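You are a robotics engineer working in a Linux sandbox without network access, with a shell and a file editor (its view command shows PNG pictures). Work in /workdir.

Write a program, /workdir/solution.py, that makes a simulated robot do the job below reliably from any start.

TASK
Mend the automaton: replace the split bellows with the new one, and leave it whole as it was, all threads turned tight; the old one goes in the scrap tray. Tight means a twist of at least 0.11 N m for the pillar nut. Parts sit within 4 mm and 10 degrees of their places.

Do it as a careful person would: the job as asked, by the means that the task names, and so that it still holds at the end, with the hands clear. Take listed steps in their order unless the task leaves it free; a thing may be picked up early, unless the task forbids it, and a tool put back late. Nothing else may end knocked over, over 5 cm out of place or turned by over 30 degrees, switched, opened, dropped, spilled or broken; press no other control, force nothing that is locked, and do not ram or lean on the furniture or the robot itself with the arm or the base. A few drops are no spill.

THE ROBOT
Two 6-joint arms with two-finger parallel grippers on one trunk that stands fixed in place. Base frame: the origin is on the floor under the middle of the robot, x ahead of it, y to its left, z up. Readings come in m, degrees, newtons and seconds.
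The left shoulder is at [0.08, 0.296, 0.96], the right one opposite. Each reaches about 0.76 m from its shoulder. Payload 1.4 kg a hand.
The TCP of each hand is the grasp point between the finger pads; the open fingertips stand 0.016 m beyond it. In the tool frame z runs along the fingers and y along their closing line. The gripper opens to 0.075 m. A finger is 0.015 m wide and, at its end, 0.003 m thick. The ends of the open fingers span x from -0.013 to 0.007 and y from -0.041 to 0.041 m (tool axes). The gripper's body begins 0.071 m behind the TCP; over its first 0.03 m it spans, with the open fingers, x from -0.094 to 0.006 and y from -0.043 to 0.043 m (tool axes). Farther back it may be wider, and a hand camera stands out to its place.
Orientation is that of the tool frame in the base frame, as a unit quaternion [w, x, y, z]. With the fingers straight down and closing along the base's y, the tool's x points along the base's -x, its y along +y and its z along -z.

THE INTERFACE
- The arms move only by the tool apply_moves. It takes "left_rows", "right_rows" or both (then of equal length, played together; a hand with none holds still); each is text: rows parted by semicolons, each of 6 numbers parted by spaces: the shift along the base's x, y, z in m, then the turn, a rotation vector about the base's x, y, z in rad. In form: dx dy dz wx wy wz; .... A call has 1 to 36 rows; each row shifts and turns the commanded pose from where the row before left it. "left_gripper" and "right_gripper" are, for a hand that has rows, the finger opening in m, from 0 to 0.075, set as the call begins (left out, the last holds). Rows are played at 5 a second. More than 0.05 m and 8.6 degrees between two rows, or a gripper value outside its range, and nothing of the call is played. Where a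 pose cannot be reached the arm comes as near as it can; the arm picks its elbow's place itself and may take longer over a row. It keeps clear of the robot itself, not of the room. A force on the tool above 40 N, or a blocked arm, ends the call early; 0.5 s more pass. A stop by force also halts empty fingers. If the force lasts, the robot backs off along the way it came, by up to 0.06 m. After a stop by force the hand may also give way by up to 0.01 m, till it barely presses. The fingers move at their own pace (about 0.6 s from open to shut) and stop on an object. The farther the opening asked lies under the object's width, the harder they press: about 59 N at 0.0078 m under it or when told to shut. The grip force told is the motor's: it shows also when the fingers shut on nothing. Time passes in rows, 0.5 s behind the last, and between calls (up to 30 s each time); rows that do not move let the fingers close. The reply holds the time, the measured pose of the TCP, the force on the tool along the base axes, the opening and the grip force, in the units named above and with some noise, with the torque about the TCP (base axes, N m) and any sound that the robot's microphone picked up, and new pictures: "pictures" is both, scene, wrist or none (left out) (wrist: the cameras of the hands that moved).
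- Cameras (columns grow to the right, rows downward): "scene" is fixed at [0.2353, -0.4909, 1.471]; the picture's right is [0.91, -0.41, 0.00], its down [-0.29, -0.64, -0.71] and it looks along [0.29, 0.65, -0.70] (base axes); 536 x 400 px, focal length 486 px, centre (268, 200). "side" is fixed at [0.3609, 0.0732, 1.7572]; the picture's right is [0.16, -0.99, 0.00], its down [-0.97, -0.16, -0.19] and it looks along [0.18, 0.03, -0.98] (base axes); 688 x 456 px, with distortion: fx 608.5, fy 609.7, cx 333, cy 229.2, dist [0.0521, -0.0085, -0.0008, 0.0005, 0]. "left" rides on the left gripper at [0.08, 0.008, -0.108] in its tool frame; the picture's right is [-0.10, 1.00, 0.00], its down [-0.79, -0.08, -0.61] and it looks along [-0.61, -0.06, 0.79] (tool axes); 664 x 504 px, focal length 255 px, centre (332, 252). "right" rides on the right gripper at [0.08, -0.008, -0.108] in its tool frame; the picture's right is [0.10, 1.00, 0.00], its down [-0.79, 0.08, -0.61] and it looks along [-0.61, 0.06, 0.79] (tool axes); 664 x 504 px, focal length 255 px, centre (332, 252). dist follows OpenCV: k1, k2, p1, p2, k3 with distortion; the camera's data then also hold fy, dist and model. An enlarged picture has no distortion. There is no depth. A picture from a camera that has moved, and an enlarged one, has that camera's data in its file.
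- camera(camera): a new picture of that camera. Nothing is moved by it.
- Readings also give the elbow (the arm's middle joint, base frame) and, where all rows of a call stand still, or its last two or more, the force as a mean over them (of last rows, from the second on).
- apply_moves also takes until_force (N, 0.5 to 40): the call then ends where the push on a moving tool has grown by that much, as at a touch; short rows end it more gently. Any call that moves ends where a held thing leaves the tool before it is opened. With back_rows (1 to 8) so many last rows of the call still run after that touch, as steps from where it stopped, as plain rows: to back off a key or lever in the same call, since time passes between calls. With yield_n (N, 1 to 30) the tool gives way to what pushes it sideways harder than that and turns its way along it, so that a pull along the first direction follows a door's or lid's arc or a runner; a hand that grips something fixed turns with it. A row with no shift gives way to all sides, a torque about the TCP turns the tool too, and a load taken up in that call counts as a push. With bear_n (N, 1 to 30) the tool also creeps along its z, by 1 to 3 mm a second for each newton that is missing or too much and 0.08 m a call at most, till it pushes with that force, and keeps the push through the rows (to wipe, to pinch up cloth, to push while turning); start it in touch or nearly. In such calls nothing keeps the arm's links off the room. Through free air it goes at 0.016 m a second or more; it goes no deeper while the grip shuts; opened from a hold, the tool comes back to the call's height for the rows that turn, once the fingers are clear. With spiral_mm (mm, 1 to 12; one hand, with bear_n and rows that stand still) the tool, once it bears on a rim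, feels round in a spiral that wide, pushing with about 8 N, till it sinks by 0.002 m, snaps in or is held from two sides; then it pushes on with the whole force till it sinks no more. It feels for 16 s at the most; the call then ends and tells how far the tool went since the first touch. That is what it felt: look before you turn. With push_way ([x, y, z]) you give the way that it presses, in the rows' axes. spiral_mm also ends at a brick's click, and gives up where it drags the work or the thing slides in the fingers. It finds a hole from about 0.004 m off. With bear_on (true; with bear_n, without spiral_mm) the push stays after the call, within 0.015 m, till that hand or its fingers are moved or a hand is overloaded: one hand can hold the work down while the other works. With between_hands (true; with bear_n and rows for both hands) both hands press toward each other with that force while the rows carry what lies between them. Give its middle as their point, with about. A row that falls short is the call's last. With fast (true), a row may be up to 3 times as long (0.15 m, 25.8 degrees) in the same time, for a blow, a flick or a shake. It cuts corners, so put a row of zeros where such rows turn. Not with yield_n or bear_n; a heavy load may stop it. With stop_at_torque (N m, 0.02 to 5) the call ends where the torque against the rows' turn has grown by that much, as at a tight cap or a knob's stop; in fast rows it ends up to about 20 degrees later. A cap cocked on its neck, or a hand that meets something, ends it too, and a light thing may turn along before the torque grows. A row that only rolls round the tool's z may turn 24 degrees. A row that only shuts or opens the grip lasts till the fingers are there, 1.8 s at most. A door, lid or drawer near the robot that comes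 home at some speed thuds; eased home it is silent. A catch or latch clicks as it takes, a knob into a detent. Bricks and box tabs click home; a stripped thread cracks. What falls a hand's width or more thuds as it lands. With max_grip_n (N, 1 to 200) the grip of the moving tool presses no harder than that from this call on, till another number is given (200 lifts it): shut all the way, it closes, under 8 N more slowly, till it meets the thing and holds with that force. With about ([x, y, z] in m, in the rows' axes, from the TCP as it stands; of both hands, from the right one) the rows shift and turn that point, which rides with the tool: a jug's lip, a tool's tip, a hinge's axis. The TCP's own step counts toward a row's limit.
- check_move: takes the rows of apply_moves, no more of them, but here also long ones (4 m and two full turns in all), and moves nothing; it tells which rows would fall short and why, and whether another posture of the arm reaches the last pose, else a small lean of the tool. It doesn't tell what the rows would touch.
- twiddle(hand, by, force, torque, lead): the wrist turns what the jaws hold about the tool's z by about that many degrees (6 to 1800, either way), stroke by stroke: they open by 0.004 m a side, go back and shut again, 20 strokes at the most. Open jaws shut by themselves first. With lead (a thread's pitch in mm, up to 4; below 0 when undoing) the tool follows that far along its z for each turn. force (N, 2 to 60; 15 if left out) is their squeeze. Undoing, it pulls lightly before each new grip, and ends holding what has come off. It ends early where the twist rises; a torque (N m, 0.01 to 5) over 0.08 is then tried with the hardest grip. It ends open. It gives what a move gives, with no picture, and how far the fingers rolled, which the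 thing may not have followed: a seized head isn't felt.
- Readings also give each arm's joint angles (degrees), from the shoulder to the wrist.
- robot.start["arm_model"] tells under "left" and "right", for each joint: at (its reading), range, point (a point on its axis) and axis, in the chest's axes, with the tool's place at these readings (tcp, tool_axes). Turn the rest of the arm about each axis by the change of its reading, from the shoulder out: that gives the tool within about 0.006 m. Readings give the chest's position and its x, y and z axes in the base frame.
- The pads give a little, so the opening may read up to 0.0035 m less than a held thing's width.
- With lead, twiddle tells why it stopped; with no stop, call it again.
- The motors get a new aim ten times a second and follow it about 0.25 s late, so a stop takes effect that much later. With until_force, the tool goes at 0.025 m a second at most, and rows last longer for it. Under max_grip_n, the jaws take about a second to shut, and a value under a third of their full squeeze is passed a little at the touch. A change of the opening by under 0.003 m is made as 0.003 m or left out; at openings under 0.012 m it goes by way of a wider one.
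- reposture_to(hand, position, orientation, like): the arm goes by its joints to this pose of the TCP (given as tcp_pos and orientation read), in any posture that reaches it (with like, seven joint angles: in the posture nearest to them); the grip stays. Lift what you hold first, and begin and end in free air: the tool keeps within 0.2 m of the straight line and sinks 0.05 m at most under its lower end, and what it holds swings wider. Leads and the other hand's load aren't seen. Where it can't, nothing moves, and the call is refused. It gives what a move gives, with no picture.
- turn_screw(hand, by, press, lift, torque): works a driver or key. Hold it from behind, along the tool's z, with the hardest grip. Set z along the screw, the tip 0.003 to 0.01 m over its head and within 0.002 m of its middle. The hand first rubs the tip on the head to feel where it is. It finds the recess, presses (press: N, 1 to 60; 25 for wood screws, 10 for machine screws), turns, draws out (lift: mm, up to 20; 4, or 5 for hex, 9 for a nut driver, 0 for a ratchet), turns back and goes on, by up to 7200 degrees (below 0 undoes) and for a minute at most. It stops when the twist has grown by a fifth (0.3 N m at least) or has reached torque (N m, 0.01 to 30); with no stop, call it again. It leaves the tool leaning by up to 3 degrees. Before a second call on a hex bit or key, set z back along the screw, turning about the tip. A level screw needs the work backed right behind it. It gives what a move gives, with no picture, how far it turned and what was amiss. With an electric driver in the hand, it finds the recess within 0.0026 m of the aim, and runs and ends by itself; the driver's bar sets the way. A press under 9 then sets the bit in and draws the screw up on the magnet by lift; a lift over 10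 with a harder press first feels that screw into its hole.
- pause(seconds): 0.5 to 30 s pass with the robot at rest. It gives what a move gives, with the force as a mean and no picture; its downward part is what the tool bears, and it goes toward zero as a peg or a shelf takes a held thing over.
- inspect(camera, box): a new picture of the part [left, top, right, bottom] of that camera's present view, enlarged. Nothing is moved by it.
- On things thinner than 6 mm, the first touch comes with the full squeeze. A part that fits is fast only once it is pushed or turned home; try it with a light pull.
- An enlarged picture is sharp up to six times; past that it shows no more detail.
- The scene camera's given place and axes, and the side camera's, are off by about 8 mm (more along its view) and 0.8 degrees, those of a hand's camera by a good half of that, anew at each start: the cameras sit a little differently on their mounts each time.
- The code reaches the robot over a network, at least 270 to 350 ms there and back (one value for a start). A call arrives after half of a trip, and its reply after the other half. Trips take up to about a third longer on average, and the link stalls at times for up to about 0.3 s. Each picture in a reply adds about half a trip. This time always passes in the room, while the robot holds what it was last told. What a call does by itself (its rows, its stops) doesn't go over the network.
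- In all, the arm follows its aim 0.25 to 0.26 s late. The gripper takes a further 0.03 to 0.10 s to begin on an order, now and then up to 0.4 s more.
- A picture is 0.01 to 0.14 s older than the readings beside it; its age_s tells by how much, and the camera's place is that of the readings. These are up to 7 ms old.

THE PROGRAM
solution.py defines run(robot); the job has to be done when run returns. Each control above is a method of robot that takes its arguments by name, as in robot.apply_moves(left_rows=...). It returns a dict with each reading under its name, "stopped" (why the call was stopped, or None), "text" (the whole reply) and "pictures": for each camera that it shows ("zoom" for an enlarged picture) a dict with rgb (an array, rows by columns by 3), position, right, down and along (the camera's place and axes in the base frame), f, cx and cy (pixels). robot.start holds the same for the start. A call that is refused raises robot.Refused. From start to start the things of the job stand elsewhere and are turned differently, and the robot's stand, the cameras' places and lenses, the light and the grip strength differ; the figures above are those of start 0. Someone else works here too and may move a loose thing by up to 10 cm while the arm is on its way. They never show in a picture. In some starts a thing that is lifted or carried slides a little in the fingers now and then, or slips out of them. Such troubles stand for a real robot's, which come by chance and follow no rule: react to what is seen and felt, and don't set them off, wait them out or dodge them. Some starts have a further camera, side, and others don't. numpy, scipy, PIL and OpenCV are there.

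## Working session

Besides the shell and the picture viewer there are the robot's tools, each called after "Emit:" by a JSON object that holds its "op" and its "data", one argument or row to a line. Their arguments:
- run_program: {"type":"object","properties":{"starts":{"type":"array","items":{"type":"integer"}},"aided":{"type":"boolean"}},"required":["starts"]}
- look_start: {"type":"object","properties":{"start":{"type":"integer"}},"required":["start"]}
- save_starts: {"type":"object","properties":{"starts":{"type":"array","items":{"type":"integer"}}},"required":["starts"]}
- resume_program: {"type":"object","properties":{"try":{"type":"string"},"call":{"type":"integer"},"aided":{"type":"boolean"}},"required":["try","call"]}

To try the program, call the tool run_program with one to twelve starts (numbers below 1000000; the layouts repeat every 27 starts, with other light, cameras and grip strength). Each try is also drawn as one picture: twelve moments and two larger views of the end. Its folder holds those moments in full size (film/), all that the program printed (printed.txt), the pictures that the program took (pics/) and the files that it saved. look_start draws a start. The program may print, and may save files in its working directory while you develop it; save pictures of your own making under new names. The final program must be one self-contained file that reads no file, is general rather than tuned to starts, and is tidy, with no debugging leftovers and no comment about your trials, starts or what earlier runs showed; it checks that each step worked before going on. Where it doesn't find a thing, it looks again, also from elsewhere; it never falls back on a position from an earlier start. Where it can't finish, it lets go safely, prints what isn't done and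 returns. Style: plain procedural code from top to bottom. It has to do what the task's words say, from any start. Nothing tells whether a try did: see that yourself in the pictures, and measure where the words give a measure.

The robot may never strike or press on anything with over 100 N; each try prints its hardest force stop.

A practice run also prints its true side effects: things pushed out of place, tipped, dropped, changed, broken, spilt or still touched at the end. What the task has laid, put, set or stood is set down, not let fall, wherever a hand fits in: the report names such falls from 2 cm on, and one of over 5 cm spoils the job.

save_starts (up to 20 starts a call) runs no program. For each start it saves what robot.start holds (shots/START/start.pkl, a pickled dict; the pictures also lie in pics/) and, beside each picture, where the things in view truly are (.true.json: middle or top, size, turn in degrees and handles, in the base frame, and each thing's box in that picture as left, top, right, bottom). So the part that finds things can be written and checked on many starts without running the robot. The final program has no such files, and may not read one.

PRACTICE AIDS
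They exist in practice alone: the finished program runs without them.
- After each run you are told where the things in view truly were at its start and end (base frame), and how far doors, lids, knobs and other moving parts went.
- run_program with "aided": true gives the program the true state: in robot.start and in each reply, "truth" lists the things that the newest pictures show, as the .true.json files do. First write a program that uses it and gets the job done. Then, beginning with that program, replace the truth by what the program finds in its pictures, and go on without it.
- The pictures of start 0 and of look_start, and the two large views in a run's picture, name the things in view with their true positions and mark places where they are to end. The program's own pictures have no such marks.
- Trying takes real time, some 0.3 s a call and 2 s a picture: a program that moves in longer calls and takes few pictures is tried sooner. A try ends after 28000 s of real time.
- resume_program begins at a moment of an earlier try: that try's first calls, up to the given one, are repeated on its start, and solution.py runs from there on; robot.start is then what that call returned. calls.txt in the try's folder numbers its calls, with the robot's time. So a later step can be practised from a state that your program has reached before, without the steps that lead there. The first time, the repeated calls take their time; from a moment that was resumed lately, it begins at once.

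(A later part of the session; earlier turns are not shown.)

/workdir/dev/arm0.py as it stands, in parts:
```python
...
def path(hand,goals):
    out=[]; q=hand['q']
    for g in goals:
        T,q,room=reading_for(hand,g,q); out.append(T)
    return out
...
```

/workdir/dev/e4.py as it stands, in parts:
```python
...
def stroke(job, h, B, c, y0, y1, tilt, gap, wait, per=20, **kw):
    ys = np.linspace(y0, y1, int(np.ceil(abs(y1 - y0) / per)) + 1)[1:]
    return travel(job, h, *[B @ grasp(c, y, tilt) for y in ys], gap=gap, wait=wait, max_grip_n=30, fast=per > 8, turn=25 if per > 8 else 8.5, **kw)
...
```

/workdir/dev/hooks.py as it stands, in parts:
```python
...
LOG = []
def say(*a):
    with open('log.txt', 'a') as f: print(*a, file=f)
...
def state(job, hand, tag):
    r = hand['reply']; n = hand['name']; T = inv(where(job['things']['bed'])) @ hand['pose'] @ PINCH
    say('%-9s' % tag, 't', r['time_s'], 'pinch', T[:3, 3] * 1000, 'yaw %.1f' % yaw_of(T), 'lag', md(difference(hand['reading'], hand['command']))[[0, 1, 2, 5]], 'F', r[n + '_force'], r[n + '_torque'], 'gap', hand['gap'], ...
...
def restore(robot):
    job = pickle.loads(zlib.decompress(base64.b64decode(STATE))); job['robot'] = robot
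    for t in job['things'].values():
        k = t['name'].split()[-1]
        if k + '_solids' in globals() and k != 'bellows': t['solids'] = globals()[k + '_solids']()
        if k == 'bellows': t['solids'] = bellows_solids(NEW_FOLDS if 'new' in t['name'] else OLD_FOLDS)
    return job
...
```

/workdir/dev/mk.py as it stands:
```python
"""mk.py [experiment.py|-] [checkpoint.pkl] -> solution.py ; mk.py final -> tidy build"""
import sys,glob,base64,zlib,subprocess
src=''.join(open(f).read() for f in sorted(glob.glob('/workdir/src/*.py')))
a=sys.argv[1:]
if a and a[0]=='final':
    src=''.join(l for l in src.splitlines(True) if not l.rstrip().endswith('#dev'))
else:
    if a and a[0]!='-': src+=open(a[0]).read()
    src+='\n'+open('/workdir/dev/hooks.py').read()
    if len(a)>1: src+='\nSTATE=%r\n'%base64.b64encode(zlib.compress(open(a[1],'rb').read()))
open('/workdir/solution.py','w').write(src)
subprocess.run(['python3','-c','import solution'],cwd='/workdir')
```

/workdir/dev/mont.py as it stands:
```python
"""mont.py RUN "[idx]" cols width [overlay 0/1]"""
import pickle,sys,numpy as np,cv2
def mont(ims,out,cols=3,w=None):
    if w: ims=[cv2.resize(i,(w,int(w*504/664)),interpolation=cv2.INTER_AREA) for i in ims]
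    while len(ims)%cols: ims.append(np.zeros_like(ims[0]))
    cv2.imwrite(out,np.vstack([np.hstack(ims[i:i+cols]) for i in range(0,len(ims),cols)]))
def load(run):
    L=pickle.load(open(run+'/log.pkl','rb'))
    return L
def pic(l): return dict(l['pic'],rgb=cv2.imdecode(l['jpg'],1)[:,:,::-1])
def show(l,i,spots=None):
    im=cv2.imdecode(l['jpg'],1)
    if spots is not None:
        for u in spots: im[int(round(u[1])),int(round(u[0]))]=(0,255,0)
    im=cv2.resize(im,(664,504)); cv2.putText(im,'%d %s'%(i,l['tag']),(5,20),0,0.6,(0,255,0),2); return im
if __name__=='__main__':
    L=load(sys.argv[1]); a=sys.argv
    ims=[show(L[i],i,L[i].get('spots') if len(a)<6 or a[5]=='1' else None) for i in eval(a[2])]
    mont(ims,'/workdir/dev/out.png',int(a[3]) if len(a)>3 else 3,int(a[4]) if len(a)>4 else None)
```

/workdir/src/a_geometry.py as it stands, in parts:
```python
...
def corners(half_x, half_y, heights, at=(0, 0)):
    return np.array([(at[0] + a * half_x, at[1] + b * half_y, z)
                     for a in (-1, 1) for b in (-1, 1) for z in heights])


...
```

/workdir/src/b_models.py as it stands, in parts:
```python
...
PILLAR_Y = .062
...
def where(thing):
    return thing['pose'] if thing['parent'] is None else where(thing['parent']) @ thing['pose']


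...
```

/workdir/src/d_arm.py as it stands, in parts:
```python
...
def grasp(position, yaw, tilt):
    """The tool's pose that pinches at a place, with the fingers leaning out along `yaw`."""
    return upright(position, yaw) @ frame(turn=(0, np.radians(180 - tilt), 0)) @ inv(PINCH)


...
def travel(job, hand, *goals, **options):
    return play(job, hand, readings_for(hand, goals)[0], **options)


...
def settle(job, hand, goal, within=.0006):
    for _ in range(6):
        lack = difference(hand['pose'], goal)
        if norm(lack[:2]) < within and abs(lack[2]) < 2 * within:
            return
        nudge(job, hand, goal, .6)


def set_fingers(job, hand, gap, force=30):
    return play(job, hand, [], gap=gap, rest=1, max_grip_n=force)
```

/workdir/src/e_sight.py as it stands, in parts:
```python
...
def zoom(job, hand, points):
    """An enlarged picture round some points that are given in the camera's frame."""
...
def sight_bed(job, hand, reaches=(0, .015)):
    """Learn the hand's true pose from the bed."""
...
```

Emit:
{"op": "run_program", "data": {
  "starts": [0,8,9,3],
  "aided": true
}}

```text
start 0: the program ran to its end; ended at 410 s after 228 calls; force stops 0; side effects: none; picture: runs/009_start0/film.png
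truly, at the start (base frame, m): great wheel middle [0.538, 0.17, 0.772], turned -90.0 degrees; song pinion middle [0.519, 0.138, 0.774], turned -90.0 degrees; new bellows middle [0.635, 0.173, 0.765], turned 129.0 degrees; top plate middle [0.53, 0.14, 0.809], turned -90.0 degrees; pillar nut middle [0.53, 0.202, 0.811], turned -90.0 degrees; pillar nut middle [0.53, 0.078, 0.811], turned -90.0 degrees; clockwork finch middle [0.531, 0.152, 0.837], turned -90.0 degrees; split bellows middle [0.53, 0.104, 0.789], turned -90.0 degrees; scrap top [0.476, -0.131, 0.744], turned -54.0 degrees; scrap tray middle [0.476, -0.131, 0.751], turned -54.0 degrees; movement bed middle [0.53, 0.14, 0.779], turned -90.0 degrees; finch rest middle [0.554, 0.423, 0.749], turned -87.0 degrees
truly, at the end (base frame, m): great wheel middle [0.538, 0.169, 0.772], turned -91.0 degrees; song pinion middle [0.518, 0.138, 0.774], turned -91.0 degrees; new bellows middle [0.635, 0.173, 0.765], turned 129.0 degrees; top plate middle [0.53, 0.14, 0.809], turned -91.0 degrees; pillar nut middle [0.423, 0.229, 0.747], turned -144.0 degrees; pillar nut middle [0.418, 0.074, 0.747], turned -159.0 degrees; clockwork finch middle [0.531, 0.152, 0.837], turned -91.0 degrees; split bellows middle [0.528, 0.104, 0.789], turned -91.0 degrees; scrap top [0.476, -0.131, 0.744], turned -54.0 degrees; movement bed middle [0.529, 0.139, 0.779], turned -91.0 degrees; scrap tray middle [0.476, -0.131, 0.751], turned -54.0 degrees; finch rest middle [0.554, 0.423, 0.749], turned -87.0 degrees

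start 8: the program ran to its end; ended at 406 s after 228 calls; force stops 0; side effects: none; picture: runs/009_start8/film.png
truly, at the start (base frame, m): great wheel middle [0.438, 0.12, 0.772], turned -90.0 degrees; song pinion middle [0.419, 0.088, 0.774], turned -90.0 degrees; new bellows middle [0.504, 0.235, 0.765], turned 10.0 degrees; top plate middle [0.43, 0.09, 0.809], turned -90.0 degrees; pillar nut middle [0.43, 0.152, 0.811], turned -90.0 degrees; pillar nut middle [0.43, 0.028, 0.811], turned -90.0 degrees; clockwork finch middle [0.431, 0.102, 0.837], turned -90.0 degrees; split bellows middle [0.43, 0.054, 0.789], turned -90.0 degrees; scrap top [0.521, -0.211, 0.744], turned -66.0 degrees; finch rest middle [0.381, 0.249, 0.749], turned -121.0 degrees; movement bed middle [0.43, 0.09, 0.779], turned -90.0 degrees; scrap tray middle [0.521, -0.211, 0.751], turned -66.0 degrees
truly, at the end (base frame, m): great wheel middle [0.438, 0.12, 0.772], turned -90.0 degrees; song pinion middle [0.419, 0.088, 0.774], turned -90.0 degrees; new bellows middle [0.504, 0.235, 0.765], turned 10.0 degrees; top plate middle [0.43, 0.09, 0.809], turned -90.0 degrees; pillar nut middle [0.323, 0.181, 0.747], turned -142.0 degrees; pillar nut middle [0.321, 0.02, 0.747], turned -147.0 degrees; clockwork finch middle [0.431, 0.102, 0.837], turned -90.0 degrees; split bellows middle [0.43, 0.054, 0.789], turned -90.0 degrees; scrap top [0.521, -0.211, 0.744], turned -66.0 degrees; movement bed middle [0.43, 0.09, 0.779], turned -90.0 degrees; finch rest middle [0.381, 0.249, 0.749], turned -121.0 degrees; scrap tray middle [0.521, -0.211, 0.751], turned -66.0 degrees

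start 9: the program ran to its end; ended at 409 s after 244 calls; force stops 0; side effects: sb case was pushed out of place; picture: runs/009_start9/film.png
truly, at the start (base frame, m): great wheel middle [0.538, 0.07, 0.772], turned -90.0 degrees; song pinion middle [0.519, 0.038, 0.774], turned -90.0 degrees; new bellows middle [0.573, 0.282, 0.765], turned -100.0 degrees; top plate middle [0.53, 0.04, 0.809], turned -90.0 degrees; pillar nut middle [0.53, 0.102, 0.811], turned -90.0 degrees; pillar nut middle [0.53, -0.022, 0.811], turned -90.0 degrees; clockwork finch middle [0.531, 0.052, 0.837], turned -90.0 degrees; split bellows middle [0.53, 0.004, 0.789], turned -90.0 degrees; scrap top [0.431, -0.142, 0.744], turned -78.0 degrees; finch rest middle [0.422, 0.129, 0.749], turned -96.0 degrees; scrap tray middle [0.431, -0.142, 0.751], turned -78.0 degrees; movement bed middle [0.53, 0.04, 0.779], turned -90.0 degrees
truly, at the end (base frame, m): great wheel middle [0.484, 0.056, 0.772], turned -124.0 degrees; song pinion middle [0.451, 0.041, 0.774], turned -124.0 degrees; new bellows middle [0.573, 0.282, 0.765], turned -100.0 degrees; top plate middle [0.461, 0.036, 0.809], turned -125.0 degrees; pillar nut middle [0.419, 0.134, 0.765], turned 149.0 degrees; pillar nut middle [0.426, -0.015, 0.812], turned -22.0 degrees; clockwork finch middle [0.469, 0.045, 0.837], turned -125.0 degrees; split bellows middle [0.44, 0.006, 0.789], turned -124.0 degrees; scrap top [0.431, -0.142, 0.744], turned -78.0 degrees; movement bed middle [0.461, 0.036, 0.779], turned -124.0 degrees; scrap tray middle [0.431, -0.142, 0.751], turned -78.0 degrees; finch rest middle [0.413, 0.134, 0.749], turned -111.0 degrees; automaton leaflet middle [0.783, -0.052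, 0.873], turned -74.0 degrees

start 3: the program ran to its end; ended at 395 s after 231 calls; force stops 0; side effects: none; picture: runs/009_start3/film.png
truly, at the start (base frame, m): great wheel middle [0.438, 0.17, 0.772], turned -90.0 degrees; song pinion middle [0.419, 0.138, 0.774], turned -90.0 degrees; new bellows middle [0.567, 0.299, 0.765], turned 65.0 degrees; top plate middle [0.43, 0.14, 0.809], turned -90.0 degrees; pillar nut middle [0.43, 0.202, 0.811], turned -90.0 degrees; pillar nut middle [0.43, 0.078, 0.811], turned -90.0 degrees; clockwork finch middle [0.431, 0.152, 0.837], turned -90.0 degrees; split bellows middle [0.43, 0.104, 0.789], turned -90.0 degrees; scrap top [0.355, -0.166, 0.744], turned -65.0 degrees; scrap tray middle [0.355, -0.166, 0.751], turned -65.0 degrees; finch rest middle [0.329, 0.31, 0.749], turned -92.0 degrees; movement bed middle [0.43, 0.14, 0.779], turned -90.0 degrees
truly, at the end (base frame, m): great wheel middle [0.437, 0.169, 0.772], turned -91.0 degrees; song pinion middle [0.418, 0.138, 0.774], turned -91.0 degrees; new bellows middle [0.567, 0.299, 0.765], turned 65.0 degrees; top plate middle [0.429, 0.139, 0.809], turned -91.0 degrees; pillar nut middle [0.32, 0.229, 0.747], turned -143.0 degrees; pillar nut middle [0.319, 0.072, 0.747], turned -111.0 degrees; clockwork finch middle [0.43, 0.151, 0.837], turned -91.0 degrees; split bellows middle [0.429, 0.104, 0.789], turned -91.0 degrees; scrap top [0.355, -0.166, 0.744], turned -65.0 degrees; movement bed middle [0.429, 0.139, 0.779], turned -91.0 degrees; finch rest middle [0.329, 0.31, 0.749], turned -92.0 degrees; scrap tray middle [0.355, -0.166, 0.751], turned -65.0 degrees
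```

```bash
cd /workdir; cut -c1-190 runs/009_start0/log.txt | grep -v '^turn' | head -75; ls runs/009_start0
```

```text
  #2 look r bed q 0.77 reach 0.05 [ 3.97 -8.77 -0.49 -0.81 -0.39  3.75]
tips [-0.32 80.4  -0.24]
mount [ 0.77  4.97 -3.2   0.    0.   -0.  ]
  #9 look l bed q 0.88 reach 0.05 [ 0.28 -6.75 -0.12 -4.42 -0.13  3.51]
  #12 look l bed q 0.75 reach 0.05 [ 1.98 -1.74  1.73 -0.42 -0.99  0.04]
  #15 look l bed q 0.90 reach 0.05 [ 0.6   3.48  0.47  0.    0.37 -0.  ]
tips [-0.08 82.3  -0.06]
mount [ 5.8   2.51 -3.51 -0.    0.   -0.  ]
  #16 look l bed q 0.87 reach 0.04 [-4.44 -1.36  3.97 -5.12 -0.91  1.77]
  #17 look l bed q 0.78 reach 0 [-0.12 -0.31 -1.87  0.29 -0.01  0.32]
  #18 look l bed q 0.60 reach 0 [-0.6   0.23 -1.47 -0.44 -0.39 -0.17]
  #19 look l bed q 0.73 reach 0 [ 0.84  0.52 -0.25  0.15  0.25  0.1 ]
  #20 look l bed q 0.71 reach 0 [-1.18  0.64  1.08  0.14 -0.14 -0.03]
  #21 look l bed q 0.70 reach 0 [-1.04  0.23 -0.96 -0.43 -0.56  0.05]
CHECKPOINT at_l call 41 wall 55
  #22 look l bed q 0.73 reach 0 [ 0.32  2.04  0.86  0.03 -0.37  0.39]
   TRUTH [('pillar nu', [0.53, 0.202, 0.813], 32.0, 0), ('pillar nu', [0.53, 0.078, 0.811], -90.0, 0), ('movement ', [0.53, 0.14, 0.779], -90.0, 0)]
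  #23 look l bed q 0.73 reach 0 [-0.93 -1.98 -0.49  0.03 -0.09 -0.08]
   TRUTH [('pillar nu', [0.53, 0.202, 0.814], 153.0, 0), ('pillar nu', [0.53, 0.078, 0.811], -90.0, 0), ('movement ', [0.53, 0.14, 0.779], -90.0, 0)]
  #24 look l bed q 0.72 reach 0 [ 0.08  1.05 -0.41 -0.01 -0.01  0.22]
   TRUTH [('pillar nu', [0.531, 0.202, 0.815], -86.0, 0), ('pillar nu', [0.53, 0.078, 0.811], -90.0, 0), ('movement ', [0.53, 0.14, 0.779], -90.0, 0)]
  #25 look l bed q 0.71 reach 0 [-0.29 -0.22 -0.04  0.04  0.03  0.21]
   TRUTH [('pillar nu', [0.531, 0.202, 0.816], 31.0, 0), ('pillar nu', [0.53, 0.078, 0.811], -90.0, 0), ('movement ', [0.53, 0.14, 0.779], -90.0, 0)]
  #26 look l bed q 0.74 reach 0 [-0.3  -0.89  0.4  -0.07 -0.19  0.07]
   TRUTH [('pillar nu', [0.531, 0.202, 0.816], 151.0, 0), ('pillar nu', [0.53, 0.078, 0.811], -90.0, 0), ('movement ', [0.531, 0.14, 0.779], -90.0, 0)]
lift 5    t 181.1 pinch [ 0.26 62.07 83.61] yaw 54.8 lag [-0.26 -0.07  0.9   0.17] F [0.5, 0.2, -2.0] [-0.03, -0.04, -0.01] gap 0.0238 25.9 
lift 10   t 182.3 pinch [-0.04 62.35 87.68] yaw 55.0 lag [ 0.   -0.34  1.78  0.04] F [0.7, -0.4, -0.3] [0.02, 0.04, -0.01] gap 0.0238 25.9 
lift 16   t 183.6 pinch [ 0.69 61.81 93.1 ] yaw 55.0 lag [-0.75  0.19  2.35  0.03] F [-1.6, 0.7, -1.2] [0.0, -0.03, -0.03] gap 0.0238 26.0 
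lift 30   t 185.5 pinch [ -0.93  60.61 106.35] yaw 54.8 lag [0.83 1.36 3.09 0.15] F [10.9, -2.6, -0.5] [0.03, 0.03, -0.05] gap 0.0238 25.6 
   TRUTH [('pillar nu', [0.53, 0.202, 0.84], -88.0, 1), ('pillar nu', [0.53, 0.078, 0.811], -90.0, 0), ('movement ', [0.531, 0.14, 0.779], -90.0, 0)]
CHECKPOINT off_l call 99 wall 286
down 8    t 191.5 pinch [-109.86   87.31   21.58] yaw -0.1 lag [-0.14  2.65 -3.37  0.15] F [2.4, -0.7, 1.0] [0.01, 0.08, -0.05] gap 0.0238 25.8 
   TRUTH [('pillar nu', [0.422, 0.229, 0.757], -143.0, 0), ('pillar nu', [0.53, 0.078, 0.811], -90.0, 0)]
down 4    t 193.1 pinch [-108.94   88.25   17.18] yaw -0.0 lag [-1.02  1.77 -2.96  0.03] F [0.3, -0.2, 0.2] [0.02, 0.04, -0.02] gap 0.0238 26.3 
   TRUTH [('pillar nu', [0.423, 0.229, 0.752], -143.0, 0), ('pillar nu', [0.53, 0.078, 0.811], -90.0, 0)]
down 2    t 194.7 pinch [-109.37   88.54   14.37] yaw -0.0 lag [-0.61  1.47 -2.15  0.02] F [0.4, -1.4, -0.4] [0.02, 0.0, -0.02] gap 0.0238 25.6 
   TRUTH [('pillar nu', [0.422, 0.229, 0.749], -144.0, 0), ('pillar nu', [0.53, 0.078, 0.811], -90.0, 0)]
down 0    t 196.2 pinch [-108.97   88.74   12.57] yaw 0.1 lag [-1.    1.28 -2.34 -0.09] F [-0.9, -0.5, 1.5] [0.02, 0.04, -0.01] gap 0.0238 25.9 
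   TRUTH [('pillar nu', [0.423, 0.229, 0.748], -144.0, 0), ('pillar nu', [0.53, 0.078, 0.811], -90.0, 0)]
down -2   t 197.8 pinch [-108.76   88.92   12.29] yaw 0.1 lag [-1.19  1.09 -4.04 -0.07] F [-0.5, -0.5, 1.7] [-0.05, 0.05, 0.06] gap 0.0238 25.6 
   TRUTH [('pillar nu', [0.423, 0.229, 0.748], -144.0, 0), ('pillar nu', [0.53, 0.078, 0.811], -90.0, 0)]
down -4   t 199.3 pinch [-108.75   88.85   12.19] yaw 0.1 lag [-1.18  1.19 -5.93 -0.07] F [-1.6, -0.2, 3.6] [-0.02, 0.07, 0.02] gap 0.0238 25.5 
   TRUTH [('pillar nu', [0.423, 0.229, 0.748], -144.0, 0), ('pillar nu', [0.53, 0.078, 0.811], -90.0, 0)]
down -6   t 200.9 pinch [-108.75   89.05   12.11] yaw 0.1 lag [-1.17  1.   -7.83 -0.07] F [-2.7, 0.0, 4.3] [-0.04, 0.1, 0.01] gap 0.0238 25.9 
   TRUTH [('pillar nu', [0.423, 0.229, 0.748], -144.0, 0), ('pillar nu', [0.53, 0.078, 0.811], -90.0, 0)]
   TRUTH [('pillar nu', [0.423, 0.229, 0.747], -144.0, 0), ('pillar nu', [0.53, 0.078, 0.811], -90.0, 0), ('movement ', [0.531, 0.14, 0.779], -90.0, 0)]
STOP None ['left hand out of reach, approached as far as the arm can: row 7 (row 7: joint 4 at its end (1 is at the shoulder); short by 0.012 m and 2.0 degrees)']
  #32 look l bed q 0.71 reach 0 [ 5.98 -1.93 -6.87  0.09  0.35  0.52]
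  #33 look l bed q 0.77 reach 0 [-2.58  1.14  1.63 -0.11  0.76 -0.21]
  #34 look l bed q 0.80 reach 0 [-1.6   0.7   0.87  0.04 -0.21 -0.09]
  #35 look l bed q 0.74 reach 0 [ 0.64 -0.3  -0.26  0.2   0.13  0.15]
  #36 look l bed q 0.68 reach 0 [ 0.26 -0.56  0.22  0.13  0.04  0.04]
CHECKPOINT at_r call 136 wall 332
  #37 look l bed q 0.65 reach 0 [ 0.35  2.07  0.26 -0.23 -0.22  0.48]
   TRUTH [('pillar nu', [0.423, 0.229, 0.747], -144.0, 0), ('pillar nu', [0.529, 0.078, 0.812], -69.0, 0), ('movement ', [0.53, 0.14, 0.779], -91.0, 0)]
  #38 look l bed q 0.65 reach 0 [ 0.83 -0.99  0.07 -0.07 -0.06  0.57]
   TRUTH [('pillar nu', [0.423, 0.229, 0.747], -144.0, 0), ('pillar nu', [0.529, 0.078, 0.813], -29.0, 0), ('movement ', [0.53, 0.14, 0.779], -91.0, 0)]
  #39 look l bed q 0.67 reach 0 [ 0.44  1.52 -0.42 -0.2  -0.07  0.44]
   TRUTH [('pillar nu', [0.423, 0.229, 0.747], -144.0, 0), ('pillar nu', [0.528, 0.078, 0.814], -29.0, 0), ('movement ', [0.53, 0.14, 0.779], -91.0, 0)]
  #40 look l bed q 0.65 reach 0 [-0.15 -0.61  0.69 -0.04 -0.24  0.59]
   TRUTH [('pillar nu', [0.423, 0.229, 0.747], -144.0, 0), ('pillar nu', [0.528, 0.077, 0.815], -26.0, 0), ('movement ', [0.529, 0.139, 0.779], -91.0, 0)]
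  #41 look l bed q 0.64 reach 0 [-0.47  0.15 -1.32  0.02  0.04  0.28]
   TRUTH [('pillar nu', [0.423, 0.229, 0.747], -144.0, 0), ('pillar nu', [0.528, 0.077, 0.816], 14.0, 0), ('movement ', [0.529, 0.139, 0.779], -91.0, 0)]
  #42 look l bed q 0.65 reach 0 [ 0.12 -0.71  0.76  0.37 -0.27  0.57]
   TRUTH [('pillar nu', [0.423, 0.229, 0.747], -144.0, 0), ('pillar nu', [0.528, 0.078, 0.816], 38.0, 0), ('movement ', [0.529, 0.139, 0.779], -91.0, 0)]
lift 5    t 383.1 pinch [ -0.87 -63.27  78.86] yaw 40.0 lag [1.02 1.16 5.18 0.05] F [-4.7, 1.4, -1.1] [-0.09, -0.04, -0.03] gap 0.0226 29.4 
lift 10   t 384.5 pinch [ -1.12 -63.01  81.04] yaw 40.0 lag [1.12 0.98 8.21 0.04] F [0.9, -0.1, -1.3] [0.04, 0.01, -0.03] gap 0.0226 28.4 
lift 16   t 386.0 pinch [ -0.85 -62.74  89.76] yaw 40.0 lag [ 1.03  0.63  5.22 -0.01] F [-3.3, 0.4, -0.1] [0.0, -0.01, -0.04] gap 0.0226 28.8 
lift 30   t 387.9 pinch [ -0.71 -62.71 103.93] yaw 40.1 lag [ 0.92  0.62  4.99 -0.05] F [-0.8, 0.2, -1.0] [-0.08, -0.01, 0.0] gap 0.0226 28.5 
   TRUTH [('pillar nu', [0.423, 0.229, 0.747], -144.0, 0), ('pillar nu', [0.528, 0.078, 0.846], -119.0, 1), ('movement ', [0.529, 0.139, 0.779], -91.0, 0)]
CHECKPOINT off_r call 206 wall 670
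down 8    t 393.6 pinch [-111.15  -68.49   16.58] yaw 0.2 lag [ 1.07 -1.39  1.33 -0.2 ] F [-0.8, -0.2, 1.3] [0.02, 0.03, 0.01] gap 0.0226 28.6 
   TRUTH [('pillar nu', [0.423, 0.229, 0.747], -144.0, 0), ('pillar nu', [0.418, 0.074, 0.759], -159.0, 1)]
down 4    t 395.3 pinch [-111.37  -68.91   12.04] yaw 0.1 lag [ 1.28 -0.98  1.85 -0.09] F [-0.6, 1.2, 0.6] [0.04, -0.02, -0.03] gap 0.0226 28.9 
   TRUTH [('pillar nu', [0.423, 0.229, 0.747], -144.0, 0), ('pillar nu', [0.418, 0.074, 0.754], -159.0, 1)]
calls.txt
ck_at_l.pkl
ck_at_r.pkl
ck_nuts.pkl
ck_off_l.pkl
ck_off_r.pkl
film
film.png
log.pkl
log.txt
pics
printed.txt
solution.py
```

```bash
cd /workdir && grep -n -A75 'CHECKPOINT off_l' runs/009_start9/log.txt | grep -v TRUTH | cut -c1-200 | head -60
```

```text
55:CHECKPOINT off_l call 103 wall 275
56-down 8    t 199.7 pinch [-107.97   88.73   26.66] yaw 0.2 lag [-1.79  1.32 -8.49 -0.21] F [-2.0, 0.9, 5.4] [0.03, 0.09, 0.04] gap 0.0238 26.0 
58-down 4    t 201.4 pinch [-107.71   89.01   26.28] yaw 0.2 lag [ -2.02   1.02 -12.06  -0.21] F [-2.2, 2.3, 7.5] [0.04, 0.14, 0.05] gap 0.0238 26.0 
60-down 2    t 203.1 pinch [-107.8    88.61   26.25] yaw 0.2 lag [ -1.89   1.42 -14.04  -0.21] F [-4.2, 1.9, 8.9] [0.05, 0.12, 0.05] gap 0.0238 26.6 
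62-down 0    t 204.7 pinch [-107.5    88.61   26.32] yaw 0.2 lag [ -2.15   1.42 -16.13  -0.21] F [-3.8, 1.6, 8.0] [0.0, 0.17, 0.02] gap 0.0238 26.2 
64-down -2   t 206.3 pinch [-106.46   88.63   25.73] yaw 0.1 lag [ -3.12   1.43 -17.52  -0.1 ] F [-3.9, 1.9, 8.8] [0.0, 0.05, 0.03] gap 0.0238 25.6 
66-down -4   t 208.0 pinch [-106.46   88.63   25.63] yaw 0.1 lag [ -3.08   1.43 -19.4   -0.1 ] F [-3.5, 2.8, 10.8] [0.04, 0.21, 0.07] gap 0.0238 26.4 
68-down -6   t 209.6 pinch [-106.17   89.11   25.4 ] yaw -0.0 lag [ -3.35   0.93 -21.19   0.01] F [-2.9, 2.0, 11.2] [0.08, 0.1, 0.08] gap 0.0238 25.9 
71-STOP None ["left hand out of reach, approached as far as the arm can: row 6 (row 6: the arm can't take that pose from this posture; short by 0.029 m and 6.0 degrees)"]
72-  #35 look l bed q 0.25 reach 0 [-7.88  4.08 -2.69 -1.11 -4.12  0.08]
73-  #36 look l bed q 0.81 reach 0.015 [-3.6   0.63 -1.71  0.27  0.66 -0.31]
74-STOP None ["left hand out of reach, approached as far as the arm can: row 2 (row 2: the arm can't take that pose from this posture; short by 0.011 m and 6.0 degrees)"]
75-  #37 look l bed q 0.68 reach 0 [ 1.36  2.86 -0.13 -0.15 -0.17  0.16]
76-STOP None ["left hand out of reach, approached as far as the arm can: row 11 (row 11: the arm can't take that pose from this posture; short by 0.005 m and 7.0 degrees)"]
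77-  #38 look l bed q 0.25 reach 0 [ 3.92 -0.38 -2.44 -2.    1.84 -0.87]
78-  #39 look l bed q 0.84 reach 0.015 [-9.86 -5.37 -2.04 -0.03  0.16 -0.69]
79-STOP None ["left hand out of reach, approached as far as the arm can: row 2 (row 2: the arm can't take that pose from this posture; short by 0.025 m and 7.0 degrees)"]
80-  #40 look l bed q 0.68 reach 0 [-1.63 -1.49 -0.6  -0.07  0.08 -0.51]
81-  #41 look l bed q 0.70 reach 0 [2.56 0.56 0.8  0.52 0.57 0.48]
82-CHECKPOINT at_r call 148 wall 336
83-STOP None ["left hand out of reach, approached as far as the arm can: row 8 (row 8: the arm can't take that pose from this posture; short by 0.005 m and 16.0 degrees)"]
84-turn 100  t 246.4 pinch [ -0.63 -62.5   72.42] yaw 1.7 lag [0. 0. 0. 0.] F [-0.7, 1.2, 1.1] [0.05, 0.05, -0.07] gap 0.0224 25.6 
85-STOP None ["left hand out of reach, approached as far as the arm can: row 3 (row 3: the arm can't take that pose from this posture; short by 0.003 m and 16.0 degrees)"]
86-STOP None ["left hand out of reach, approached as far as the arm can: row 8 (row 8: the arm can't take that pose from this posture; short by 0.004 m and 7.0 degrees)"]
87-turn 200  t 251.2 pinch [ -0.51 -60.9   72.77] yaw -6.8 lag [0. 0. 0. 0.] F [-2.4, 2.5, 1.0] [0.04, 0.0, -0.12] gap 0.0227 29.0 
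88-STOP None ["left hand out of reach, approached as far as the arm can: row 3 (row 3: the arm can't take that pose from this posture; short by 0.006 m and 10.0 degrees)"]
89-STOP None ["left hand out of reach, approached as far as the arm can: row 8 (row 8: the arm can't take that pose from this posture; short by 0.003 m and 6.0 degrees)"]
90-turn 300  t 256.0 pinch [  1.06 -59.32  76.13] yaw -5.6 lag [ 0.  0.  0. -0.] F [3.5, -2.0, 1.7] [0.03, 0.05, -0.13] gap 0.0224 29.5 
91-STOP None ["left hand out of reach, approached as far as the arm can: row 3 (row 3: the arm can't take that pose from this posture; short by 0.006 m and 10.0 degrees)"]
92-STOP None ["left hand out of reach, approached as far as the arm can: row 9 (row 9: the arm can't take that pose from this posture; short by 0.015 m and 20.0 degrees)"]
93-turn 400  t 261.0 pinch [  0.15 -59.43  73.27] yaw -0.2 lag [ 0.  0.  0. -0.] F [-0.3, 0.3, 0.3] [0.05, 0.12, 0.0] gap 0.0227 27.5 
94-STOP None ["left hand out of reach, approached as far as the arm can: row 3 (row 3: the arm can't take that pose from this posture; short by 0.008 m and 17.0 degrees)"]
95-  #42 look l bed q 0.63 reach 0 [-1.05 -2.68  0.27  0.15  0.02 -0.06]
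97-STOP None ["left hand out of reach, approached as far as the arm can: row 8 (row 8: the arm can't take that pose from this posture; short by 0.002 m and 3.0 degrees)"]
98-turn 500  t 267.1 pinch [ -4.11 -63.59  72.72] yaw -3.7 lag [0. 0. 0. 0.] F [-2.2, 2.4, 1.9] [0.05, 0.05, -0.07] gap 0.0227 28.3 
99-STOP None ["left hand out of reach, approached as far as the arm can: row 3 (row 3: the arm can't take that pose from this posture; short by 0.008 m and 20.0 degrees)"]
100-STOP None ["left hand out of reach, approached as far as the arm can: row 8 (row 8: the arm can't take that pose from this posture; short by 0.004 m and 6.0 degrees)"]
101-turn 600  t 272.2 pinch [ -1.54 -62.07  74.08] yaw -5.8 lag [ 0.  0.  0. -0.] F [3.6, -1.7, 0.0] [0.04, 0.14, 0.0] gap 0.0227 28.6 
102-STOP None ["left hand out of reach, approached as far as the arm can: row 3 (row 3: the arm can't take that pose from this posture; short by 0.006 m and 10.0 degrees)"]
103-STOP None ["left hand out of reach, approached as far as the arm can: row 9 (row 9: the arm can't take that pose from this posture; short by 0.013 m and 19.0 degrees)"]
104-turn 700  t 277.2 pinch [ -1.39 -62.24  73.09] yaw 0.7 lag [0. 0. 0. 0.] F [-1.1, 2.1, 1.9] [0.2, 0.1, -0.05] gap 0.0227 28.4 
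105-STOP None ["left hand out of reach, approached as far as the arm can: row 3 (row 3: the arm can't take that pose from this posture; short by 0.011 m and 18.0 degrees)"]
106-STOP None ["left hand out of reach, approached as far as the arm can: row 8 (row 8: the arm can't take that pose from this posture; short by 0.003 m and 6.0 degrees)"]
107-turn 800  t 282.4 pinch [ -3.37 -61.    73.16] yaw -5.7 lag [ 0.  0.  0. -0.] F [-4.6, 5.0, 2.3] [-0.13, 0.1, -0.11] gap 0.0227 28.7 
108-STOP None ["left hand out of reach, approached as far as the arm can: row 3 (row 3: the arm can't take that pose from this posture; short by 0.006 m and 9.0 degrees)"]
109-  #43 look l bed q 0.56 reach 0 [ 0.17 -1.02  0.19  0.16  0.13 -0.02]
110-  #44 look l bed q 0.58 reach 0.015 [ 0.22 -0.97  0.25  0.14  0.09 -0.01]
112-STOP None ["left hand out of reach, approached as far as the arm can: row 8 (row 8: the arm can't take that pose from this posture; short by 0.003 m and 7.0 degrees)"]
113-turn 900  t 289.4 pinch [ -2.05 -61.1   73.1 ] yaw -6.8 lag [0. 0. 0. 0.] F [-4.7, 4.4, 1.6] [-0.02, 0.06, -0.06] gap 0.0227 28.4 
114-STOP None ["left hand out of reach, approached as far as the arm can: row 3 (row 3: the arm can't take that pose from this posture; short by 0.003 m and 7.0 degrees)"]
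115-STOP None ["left hand out of reach, approached as far as the arm can: row 8 (row 8: the arm can't take that pose from this posture; short by 0.005 m and 7.0 degrees)"]
116-turn 1000 t 294.4 pinch [ -2.66 -61.44  73.02] yaw -6.4 lag [0. 0. 0. 0.] F [-5.7, 5.3, 1.1] [-0.05, 0.04, -0.07] gap 0.0227 29.3 
117-STOP None ["left hand out of reach, approached as far as the arm can: row 3 (row 3: the arm can't take that pose from this posture; short by 0.006 m and 10.0 degrees)"]
118-STOP None ["left hand out of reach, approached as far as the arm can: row 9 (row 9: the arm can't take that pose from this posture; short by 0.015 m and 20.0 degrees)"]
119-turn 1100 t 299.2 pinch [ -0.61 -61.83  73.42] yaw 0.1 lag [ 0.  0.  0. -0.] F [-1.8, 2.4, -0.1] [0.11, 0.09, -0.03] gap 0.0224 28.7 
120-STOP None ["left hand out of reach, approached as far as the arm can: row 3 (row 3: the arm can't take that pose from this posture; short by 0.011 m and 16.0 degrees)"]
121-STOP None ["left hand out of reach, approached as far as the arm can: row 8 (row 8: the arm can't take that pose from this posture; short by 0.002 m and 3.0 degrees)"]
122-turn 1200 t 303.8 pinch [ -5.03 -61.56  72.93] yaw -3.4 lag [ 0.  0.  0. -0.] F [-3.5, 3.5, 3.0] [-0.07, 0.14, -0.12] gap 0.0227 28.3 
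123-STOP None ["left hand out of reach, approached as far as the arm can: row 3 (row 3: the arm can't take that pose from this posture; short by 0.007 m and 19.0 degrees)"]
124-  #45 look l bed q 0.62 reach 0 [ 4.24  2.61  2.47 -0.06 -0.37  0.43]
```

```bash
cd /workdir && sed -n '1,/^def run/p' dev/e4.py | sed '$d' > dev/lib4.py && cat dev/lib4.py > dev/e5.py && cat >> dev/e5.py <<'E'
def tz(job):
    r = job['robot'].pause(seconds=1); return r['left_torque']
def tr(job, L):
    zoom(job, L, corners(9, 9, (1,)))
    return [(t['name'][:8], t['centre'], t['yaw']) for t in LOG[-1]['truth'] if t['name'] in ('pillar nut', 'movement bed') and t['centre'][1] > .1]
def run(robot):
    job = restore(robot); L, R = job['hands']; T = job['things']; B = where(T['bed'])
    c = np.array([0, PILLAR_Y, .0745]); tilt = 15
    stroke(job, L, B, c, -65, 30, tilt, .034, 0); g = B @ grasp(c, 30, tilt); sight_bed(job, L); settle(job, L, g)
    set_fingers(job, L, 0, 30); state(job, L, 'grip')
    for y in range(28, -32, -3):
        travel(job, L, B @ grasp(c, y, tilt), rest=3); state(job, L, 'cw %d' % y); say('     ', tr(job, L))
    set_fingers(job, L, .034); state(job, L, 'open'); say('     ', tr(job, L)); say(L['reply']['text'])
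E
python3 dev/mk.py dev/e5.py runs/009_start0/ck_at_l.pkl; grep CHECK runs/009_start0/log.txt; sed -n '40,42p' runs/009_start0/calls.txt
```

```text
CHECKPOINT at_l call 41 wall 55
CHECKPOINT off_l call 99 wall 286
CHECKPOINT at_r call 136 wall 332
CHECKPOINT off_r call 206 wall 670
CHECKPOINT nuts call 228 wall 697
40 48.0 s apply_moves
41 49.1 s apply_moves
42 52.5 s apply_moves
```

Emit:
{"op": "resume_program", "data": {
  "try": "009_start0",
  "call": 41,
  "aided": true
}}

```text
start 0: the program ran to its end; ended at 107 s after 51 calls; force stops 0; side effects: none; picture: runs/010_start0/film.png
truly, at the start (base frame, m): great wheel middle [0.538, 0.17, 0.772], turned -90.0 degrees; song pinion middle [0.519, 0.138, 0.774], turned -90.0 degrees; new bellows middle [0.635, 0.173, 0.765], turned 129.0 degrees; top plate middle [0.53, 0.14, 0.809], turned -90.0 degrees; pillar nut middle [0.53, 0.202, 0.811], turned -90.0 degrees; pillar nut middle [0.53, 0.078, 0.811], turned -90.0 degrees; clockwork finch middle [0.531, 0.152, 0.837], turned -90.0 degrees; split bellows middle [0.53, 0.104, 0.789], turned -90.0 degrees; scrap top [0.476, -0.131, 0.744], turned -54.0 degrees; scrap tray middle [0.476, -0.131, 0.751], turned -54.0 degrees; movement bed middle [0.53, 0.14, 0.779], turned -90.0 degrees; finch rest middle [0.554, 0.423, 0.749], turned -87.0 degrees
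truly, at the end (base frame, m): great wheel middle [0.538, 0.17, 0.772], turned -90.0 degrees; song pinion middle [0.519, 0.138, 0.774], turned -90.0 degrees; new bellows middle [0.635, 0.173, 0.765], turned 129.0 degrees; top plate middle [0.53, 0.14, 0.809], turned -90.0 degrees; pillar nut middle [0.53, 0.202, 0.811], turned -126.0 degrees; pillar nut middle [0.53, 0.078, 0.811], turned -90.0 degrees; clockwork finch middle [0.531, 0.152, 0.837], turned -90.0 degrees; split bellows middle [0.53, 0.104, 0.789], turned -90.0 degrees; scrap top [0.476, -0.131, 0.744], turned -54.0 degrees; movement bed middle [0.53, 0.14, 0.779], turned -90.0 degrees; finch rest middle [0.554, 0.423, 0.749], turned -87.0 degrees; automaton leaflet middle [0.828, 0.275, 0.873], turned -76.0 degrees; scrap tray middle [0.476, -0.131, 0.751], turned -54.0 degrees
```

```bash
cd /workdir && cut -c1-200 $(ls -d runs/* | tail -1)/log.txt
```

```text
  #0 look l bed q 0.73 reach 0 [ 1.4   1.89  0.98 -0.03  0.09  0.13]
grip      t 59.9 pinch [-0.61 63.58 73.53] yaw 30.0 lag [-0.12 -1.67 -0.34  0.11] F [-8.5, 1.2, -0.3] [0.06, -0.02, 0.01] gap 0.0232 27.9 
cw 28     t 61.6 pinch [-1.09 61.6  73.66] yaw 28.1 lag [ 1.02  0.34  0.79 -0.12] F [0.1, 0.0, 0.3] [-0.07, -0.08, -0.02] gap 0.0229 26.4 
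      [('pillar n', [0.53, 0.202, 0.811], -90.0), ('movement', [0.53, 0.14, 0.779], -90.0)]
cw 25     t 64.3 pinch [-1.5  61.42 73.72] yaw 24.9 lag [1.41 0.51 0.71 0.1 ] F [1.1, -0.4, 1.1] [0.1, 0.12, 0.03] gap 0.0226 29.3 
      [('pillar n', [0.53, 0.202, 0.811], -90.0), ('movement', [0.53, 0.14, 0.779], -90.0)]
cw 22     t 66.5 pinch [-1.33 62.09 73.79] yaw 22.4 lag [ 1.31 -0.11  0.73 -0.37] F [2.7, -1.1, -0.1] [0.2, 0.12, 0.09] gap 0.0226 28.5 
      [('pillar n', [0.53, 0.202, 0.811], -92.0), ('movement', [0.53, 0.14, 0.779], -90.0)]
cw 19     t 68.9 pinch [-1.45 62.   73.73] yaw 19.7 lag [ 1.42 -0.02  0.75 -0.68] F [1.1, -0.5, 0.6] [0.11, -0.03, 0.14] gap 0.0226 28.4 
      [('pillar n', [0.53, 0.202, 0.811], -94.0), ('movement', [0.53, 0.14, 0.779], -90.0)]
cw 16     t 71.1 pinch [-1.47 62.01 73.68] yaw 17.0 lag [ 1.44 -0.03  0.77 -0.96] F [-1.4, 0.3, -0.4] [-0.12, -0.05, 0.11] gap 0.0226 29.3 
      [('pillar n', [0.53, 0.202, 0.811], -97.0), ('movement', [0.53, 0.14, 0.779], -90.0)]
cw 13     t 73.4 pinch [-1.51 62.11 73.65] yaw 13.9 lag [ 1.46 -0.13  0.79 -0.92] F [-1.0, 0.2, -0.8] [-0.16, -0.06, 0.16] gap 0.0226 28.8 
      [('pillar n', [0.53, 0.202, 0.811], -100.0), ('movement', [0.53, 0.14, 0.779], -90.0)]
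cw 10     t 75.7 pinch [-1.64 62.01 73.61] yaw 11.1 lag [ 1.6  -0.02  0.81 -1.12] F [-2.2, 1.3, -0.2] [-0.05, 0.02, 0.13] gap 0.0226 29.0 
      [('pillar n', [0.53, 0.202, 0.811], -102.0), ('movement', [0.53, 0.14, 0.779], -90.0)]
cw 7      t 77.8 pinch [-1.71 62.31 73.67] yaw 8.2 lag [ 1.74 -0.31  0.83 -1.17] F [2.0, -1.4, 0.4] [0.08, 0.07, 0.2] gap 0.0226 28.8 
      [('pillar n', [0.53, 0.202, 0.811], -105.0), ('movement', [0.53, 0.14, 0.779], -90.0)]
cw 4      t 80.0 pinch [-1.77 62.43 73.52] yaw 5.5 lag [ 1.78 -0.4   0.95 -1.5 ] F [-1.0, 0.0, -0.5] [0.0, 0.03, 0.2] gap 0.0226 29.0 
      [('pillar n', [0.53, 0.202, 0.811], -107.0), ('movement', [0.53, 0.14, 0.779], -90.0)]
cw 1      t 82.1 pinch [-1.93 61.82 73.7 ] yaw 2.6 lag [ 1.93  0.21  0.77 -1.6 ] F [-1.8, 0.6, -0.8] [-0.05, -0.01, 0.25] gap 0.0226 29.1 
      [('pillar n', [0.53, 0.202, 0.811], -110.0), ('movement', [0.53, 0.14, 0.779], -90.0)]
cw -2     t 84.4 pinch [-1.98 62.01 73.66] yaw -0.3 lag [ 1.99  0.02  0.79 -1.69] F [0.6, -0.9, -0.5] [0.0, 0.03, 0.25] gap 0.0226 28.5 
      [('pillar n', [0.53, 0.202, 0.811], -113.0), ('movement', [0.53, 0.14, 0.779], -90.0)]
cw -5     t 86.6 pinch [-1.72 62.6  73.54] yaw -3.1 lag [ 1.74 -0.57  0.91 -1.9 ] F [-1.5, -0.4, 0.9] [-0.03, 0.05, 0.3] gap 0.0226 28.1 
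      [('pillar n', [0.53, 0.202, 0.811], -115.0), ('movement', [0.53, 0.14, 0.779], -90.0)]
cw -8     t 88.8 pinch [-1.86 62.4  73.47] yaw -6.1 lag [ 1.9  -0.36  1.02 -1.87] F [1.5, -1.4, 0.5] [-0.12, 0.08, 0.34] gap 0.0226 28.7 
      [('pillar n', [0.53, 0.202, 0.811], -117.0), ('movement', [0.53, 0.14, 0.779], -90.0)]
cw -11    t 91.0 pinch [-1.9  62.2  73.59] yaw -8.6 lag [ 1.96 -0.15  0.93 -2.42] F [2.3, -0.9, 0.8] [-0.12, 0.11, 0.36] gap 0.0226 29.2 
      [('pillar n', [0.53, 0.202, 0.811], -120.0), ('movement', [0.53, 0.14, 0.779], -90.0)]
cw -14    t 93.1 pinch [-1.94 62.08 73.38] yaw -11.5 lag [ 2.02 -0.05  1.14 -2.48] F [-1.3, -0.5, 0.7] [-0.16, 0.13, 0.41] gap 0.0226 29.2 
      [('pillar n', [0.53, 0.202, 0.811], -122.0), ('movement', [0.53, 0.14, 0.779], -90.0)]
cw -17    t 95.3 pinch [-1.99 61.67 73.46] yaw -14.2 lag [ 2.07  0.34  1.04 -2.8 ] F [-1.3, 0.4, 0.1] [-0.2, 0.05, 0.44] gap 0.0226 29.4 
      [('pillar n', [0.53, 0.202, 0.811], -124.0), ('movement', [0.53, 0.14, 0.779], -90.0)]
cw -20    t 97.6 pinch [-1.58 61.47 73.43] yaw -17.4 lag [ 1.62  0.53  1.04 -2.63] F [-2.0, 0.7, -0.2] [0.12, -0.02, 0.45] gap 0.0229 30.5 
      [('pillar n', [0.53, 0.202, 0.811], -125.0), ('movement', [0.53, 0.14, 0.779], -90.0)]
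cw -23    t 99.8 pinch [-1.51 61.88 73.49] yaw -20.5 lag [ 1.57  0.11  1.04 -2.56] F [1.0, -2.0, 0.5] [0.15, -0.13, 0.38] gap 0.0232 32.5 
      [('pillar n', [0.53, 0.202, 0.811], -125.0), ('movement', [0.53, 0.14, 0.779], -90.0)]
cw -26    t 102.0 pinch [-1.37 61.38 73.44] yaw -23.6 lag [ 1.41  0.58  1.03 -2.37] F [-3.2, 0.8, -0.2] [0.21, -0.16, 0.33] gap 0.0234 34.1 
      [('pillar n', [0.53, 0.202, 0.811], -125.0), ('movement', [0.53, 0.14, 0.779], -90.0)]
cw -29    t 104.3 pinch [-0.91 61.94 73.61] yaw -27.0 lag [ 0.95  0.05  0.92 -2.04] F [2.3, -1.0, 1.0] [0.12, -0.08, 0.29] gap 0.0238 29.6 
      [('pillar n', [0.53, 0.202, 0.811], -126.0), ('movement', [0.53, 0.14, 0.779], -90.0)]
open      t 106.0 pinch [ 0.56 62.55 74.94] yaw -28.5 lag [-0.55 -0.55 -0.48 -0.5 ] F [-1.5, 1.2, 0.8] [-0.01, -0.02, 0.07] gap 0.0337 0.0 
      [('pillar n', [0.53, 0.202, 0.811], -126.0), ('movement', [0.53, 0.14, 0.779], -90.0)]
time_s: 106.0
left_tcp_pos: [0.5332, 0.2022, 0.8238]
left_orientation: [0.099, 0.271, 0.957, 0.005]
left_force: [-1.5, 1.2, 0.8]
left_mean force: [-3.14, 0.69, -0.29]
left_torque: [-0.01, -0.02, 0.07]
left_finger_gap: 0.0337
left_grasp_force: 0.0
left_joint angles: [13.4, 52.6, 0.0, 63.2, 52.8, 90.0, -18.3]
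left_elbow: [0.284, 0.247, 1.1201]
right_tcp_pos: [0.3005, -0.3204, 0.9884]
right_orientation: [-0.002, 0.0, 1.0, -0.004]
right_force: [-0.4, 0.7, -0.7]
right_mean force: [-0.61, 0.63, -1.16]
right_torque: [-0.09, -0.02, 0.0]
right_finger_gap: 0.075
right_grasp_force: 0.0
right_joint angles: [-3.8, 3.0, 0.0, 99.7, 77.5, 90.5, -3.8]
right_elbow: [0.094, -0.302, 1.224]
left joints allow a turn about the tool's z of: [100.0, -140.0]
chest position: [0.0001, -0.0002, 0.9599]
chest axes: [[1.0, 0.0, 0.0], [0.0, 1.0, 0.0], [0.0, 0.0, 1.0]]
END wall 159
```

```bash
cd /workdir
python3 - <<'E'
import sys; sys.path.insert(0,'dev')
import pickle,cv2
from mont import *
L=load('runs/009_start0'); O=pickle.load(open('runs/008_start0/log.pkl','rb'))
ims=[show(L[i],i,L[i].get('spots')) for i in (16,18,21,36)]+[cv2.resize(O[i]['pic']['rgb'][:,:,::-1],(664,504)) for i in (11,12)]
mont(ims,'dev/out.png',3)
E
```

```text
(no output)
```

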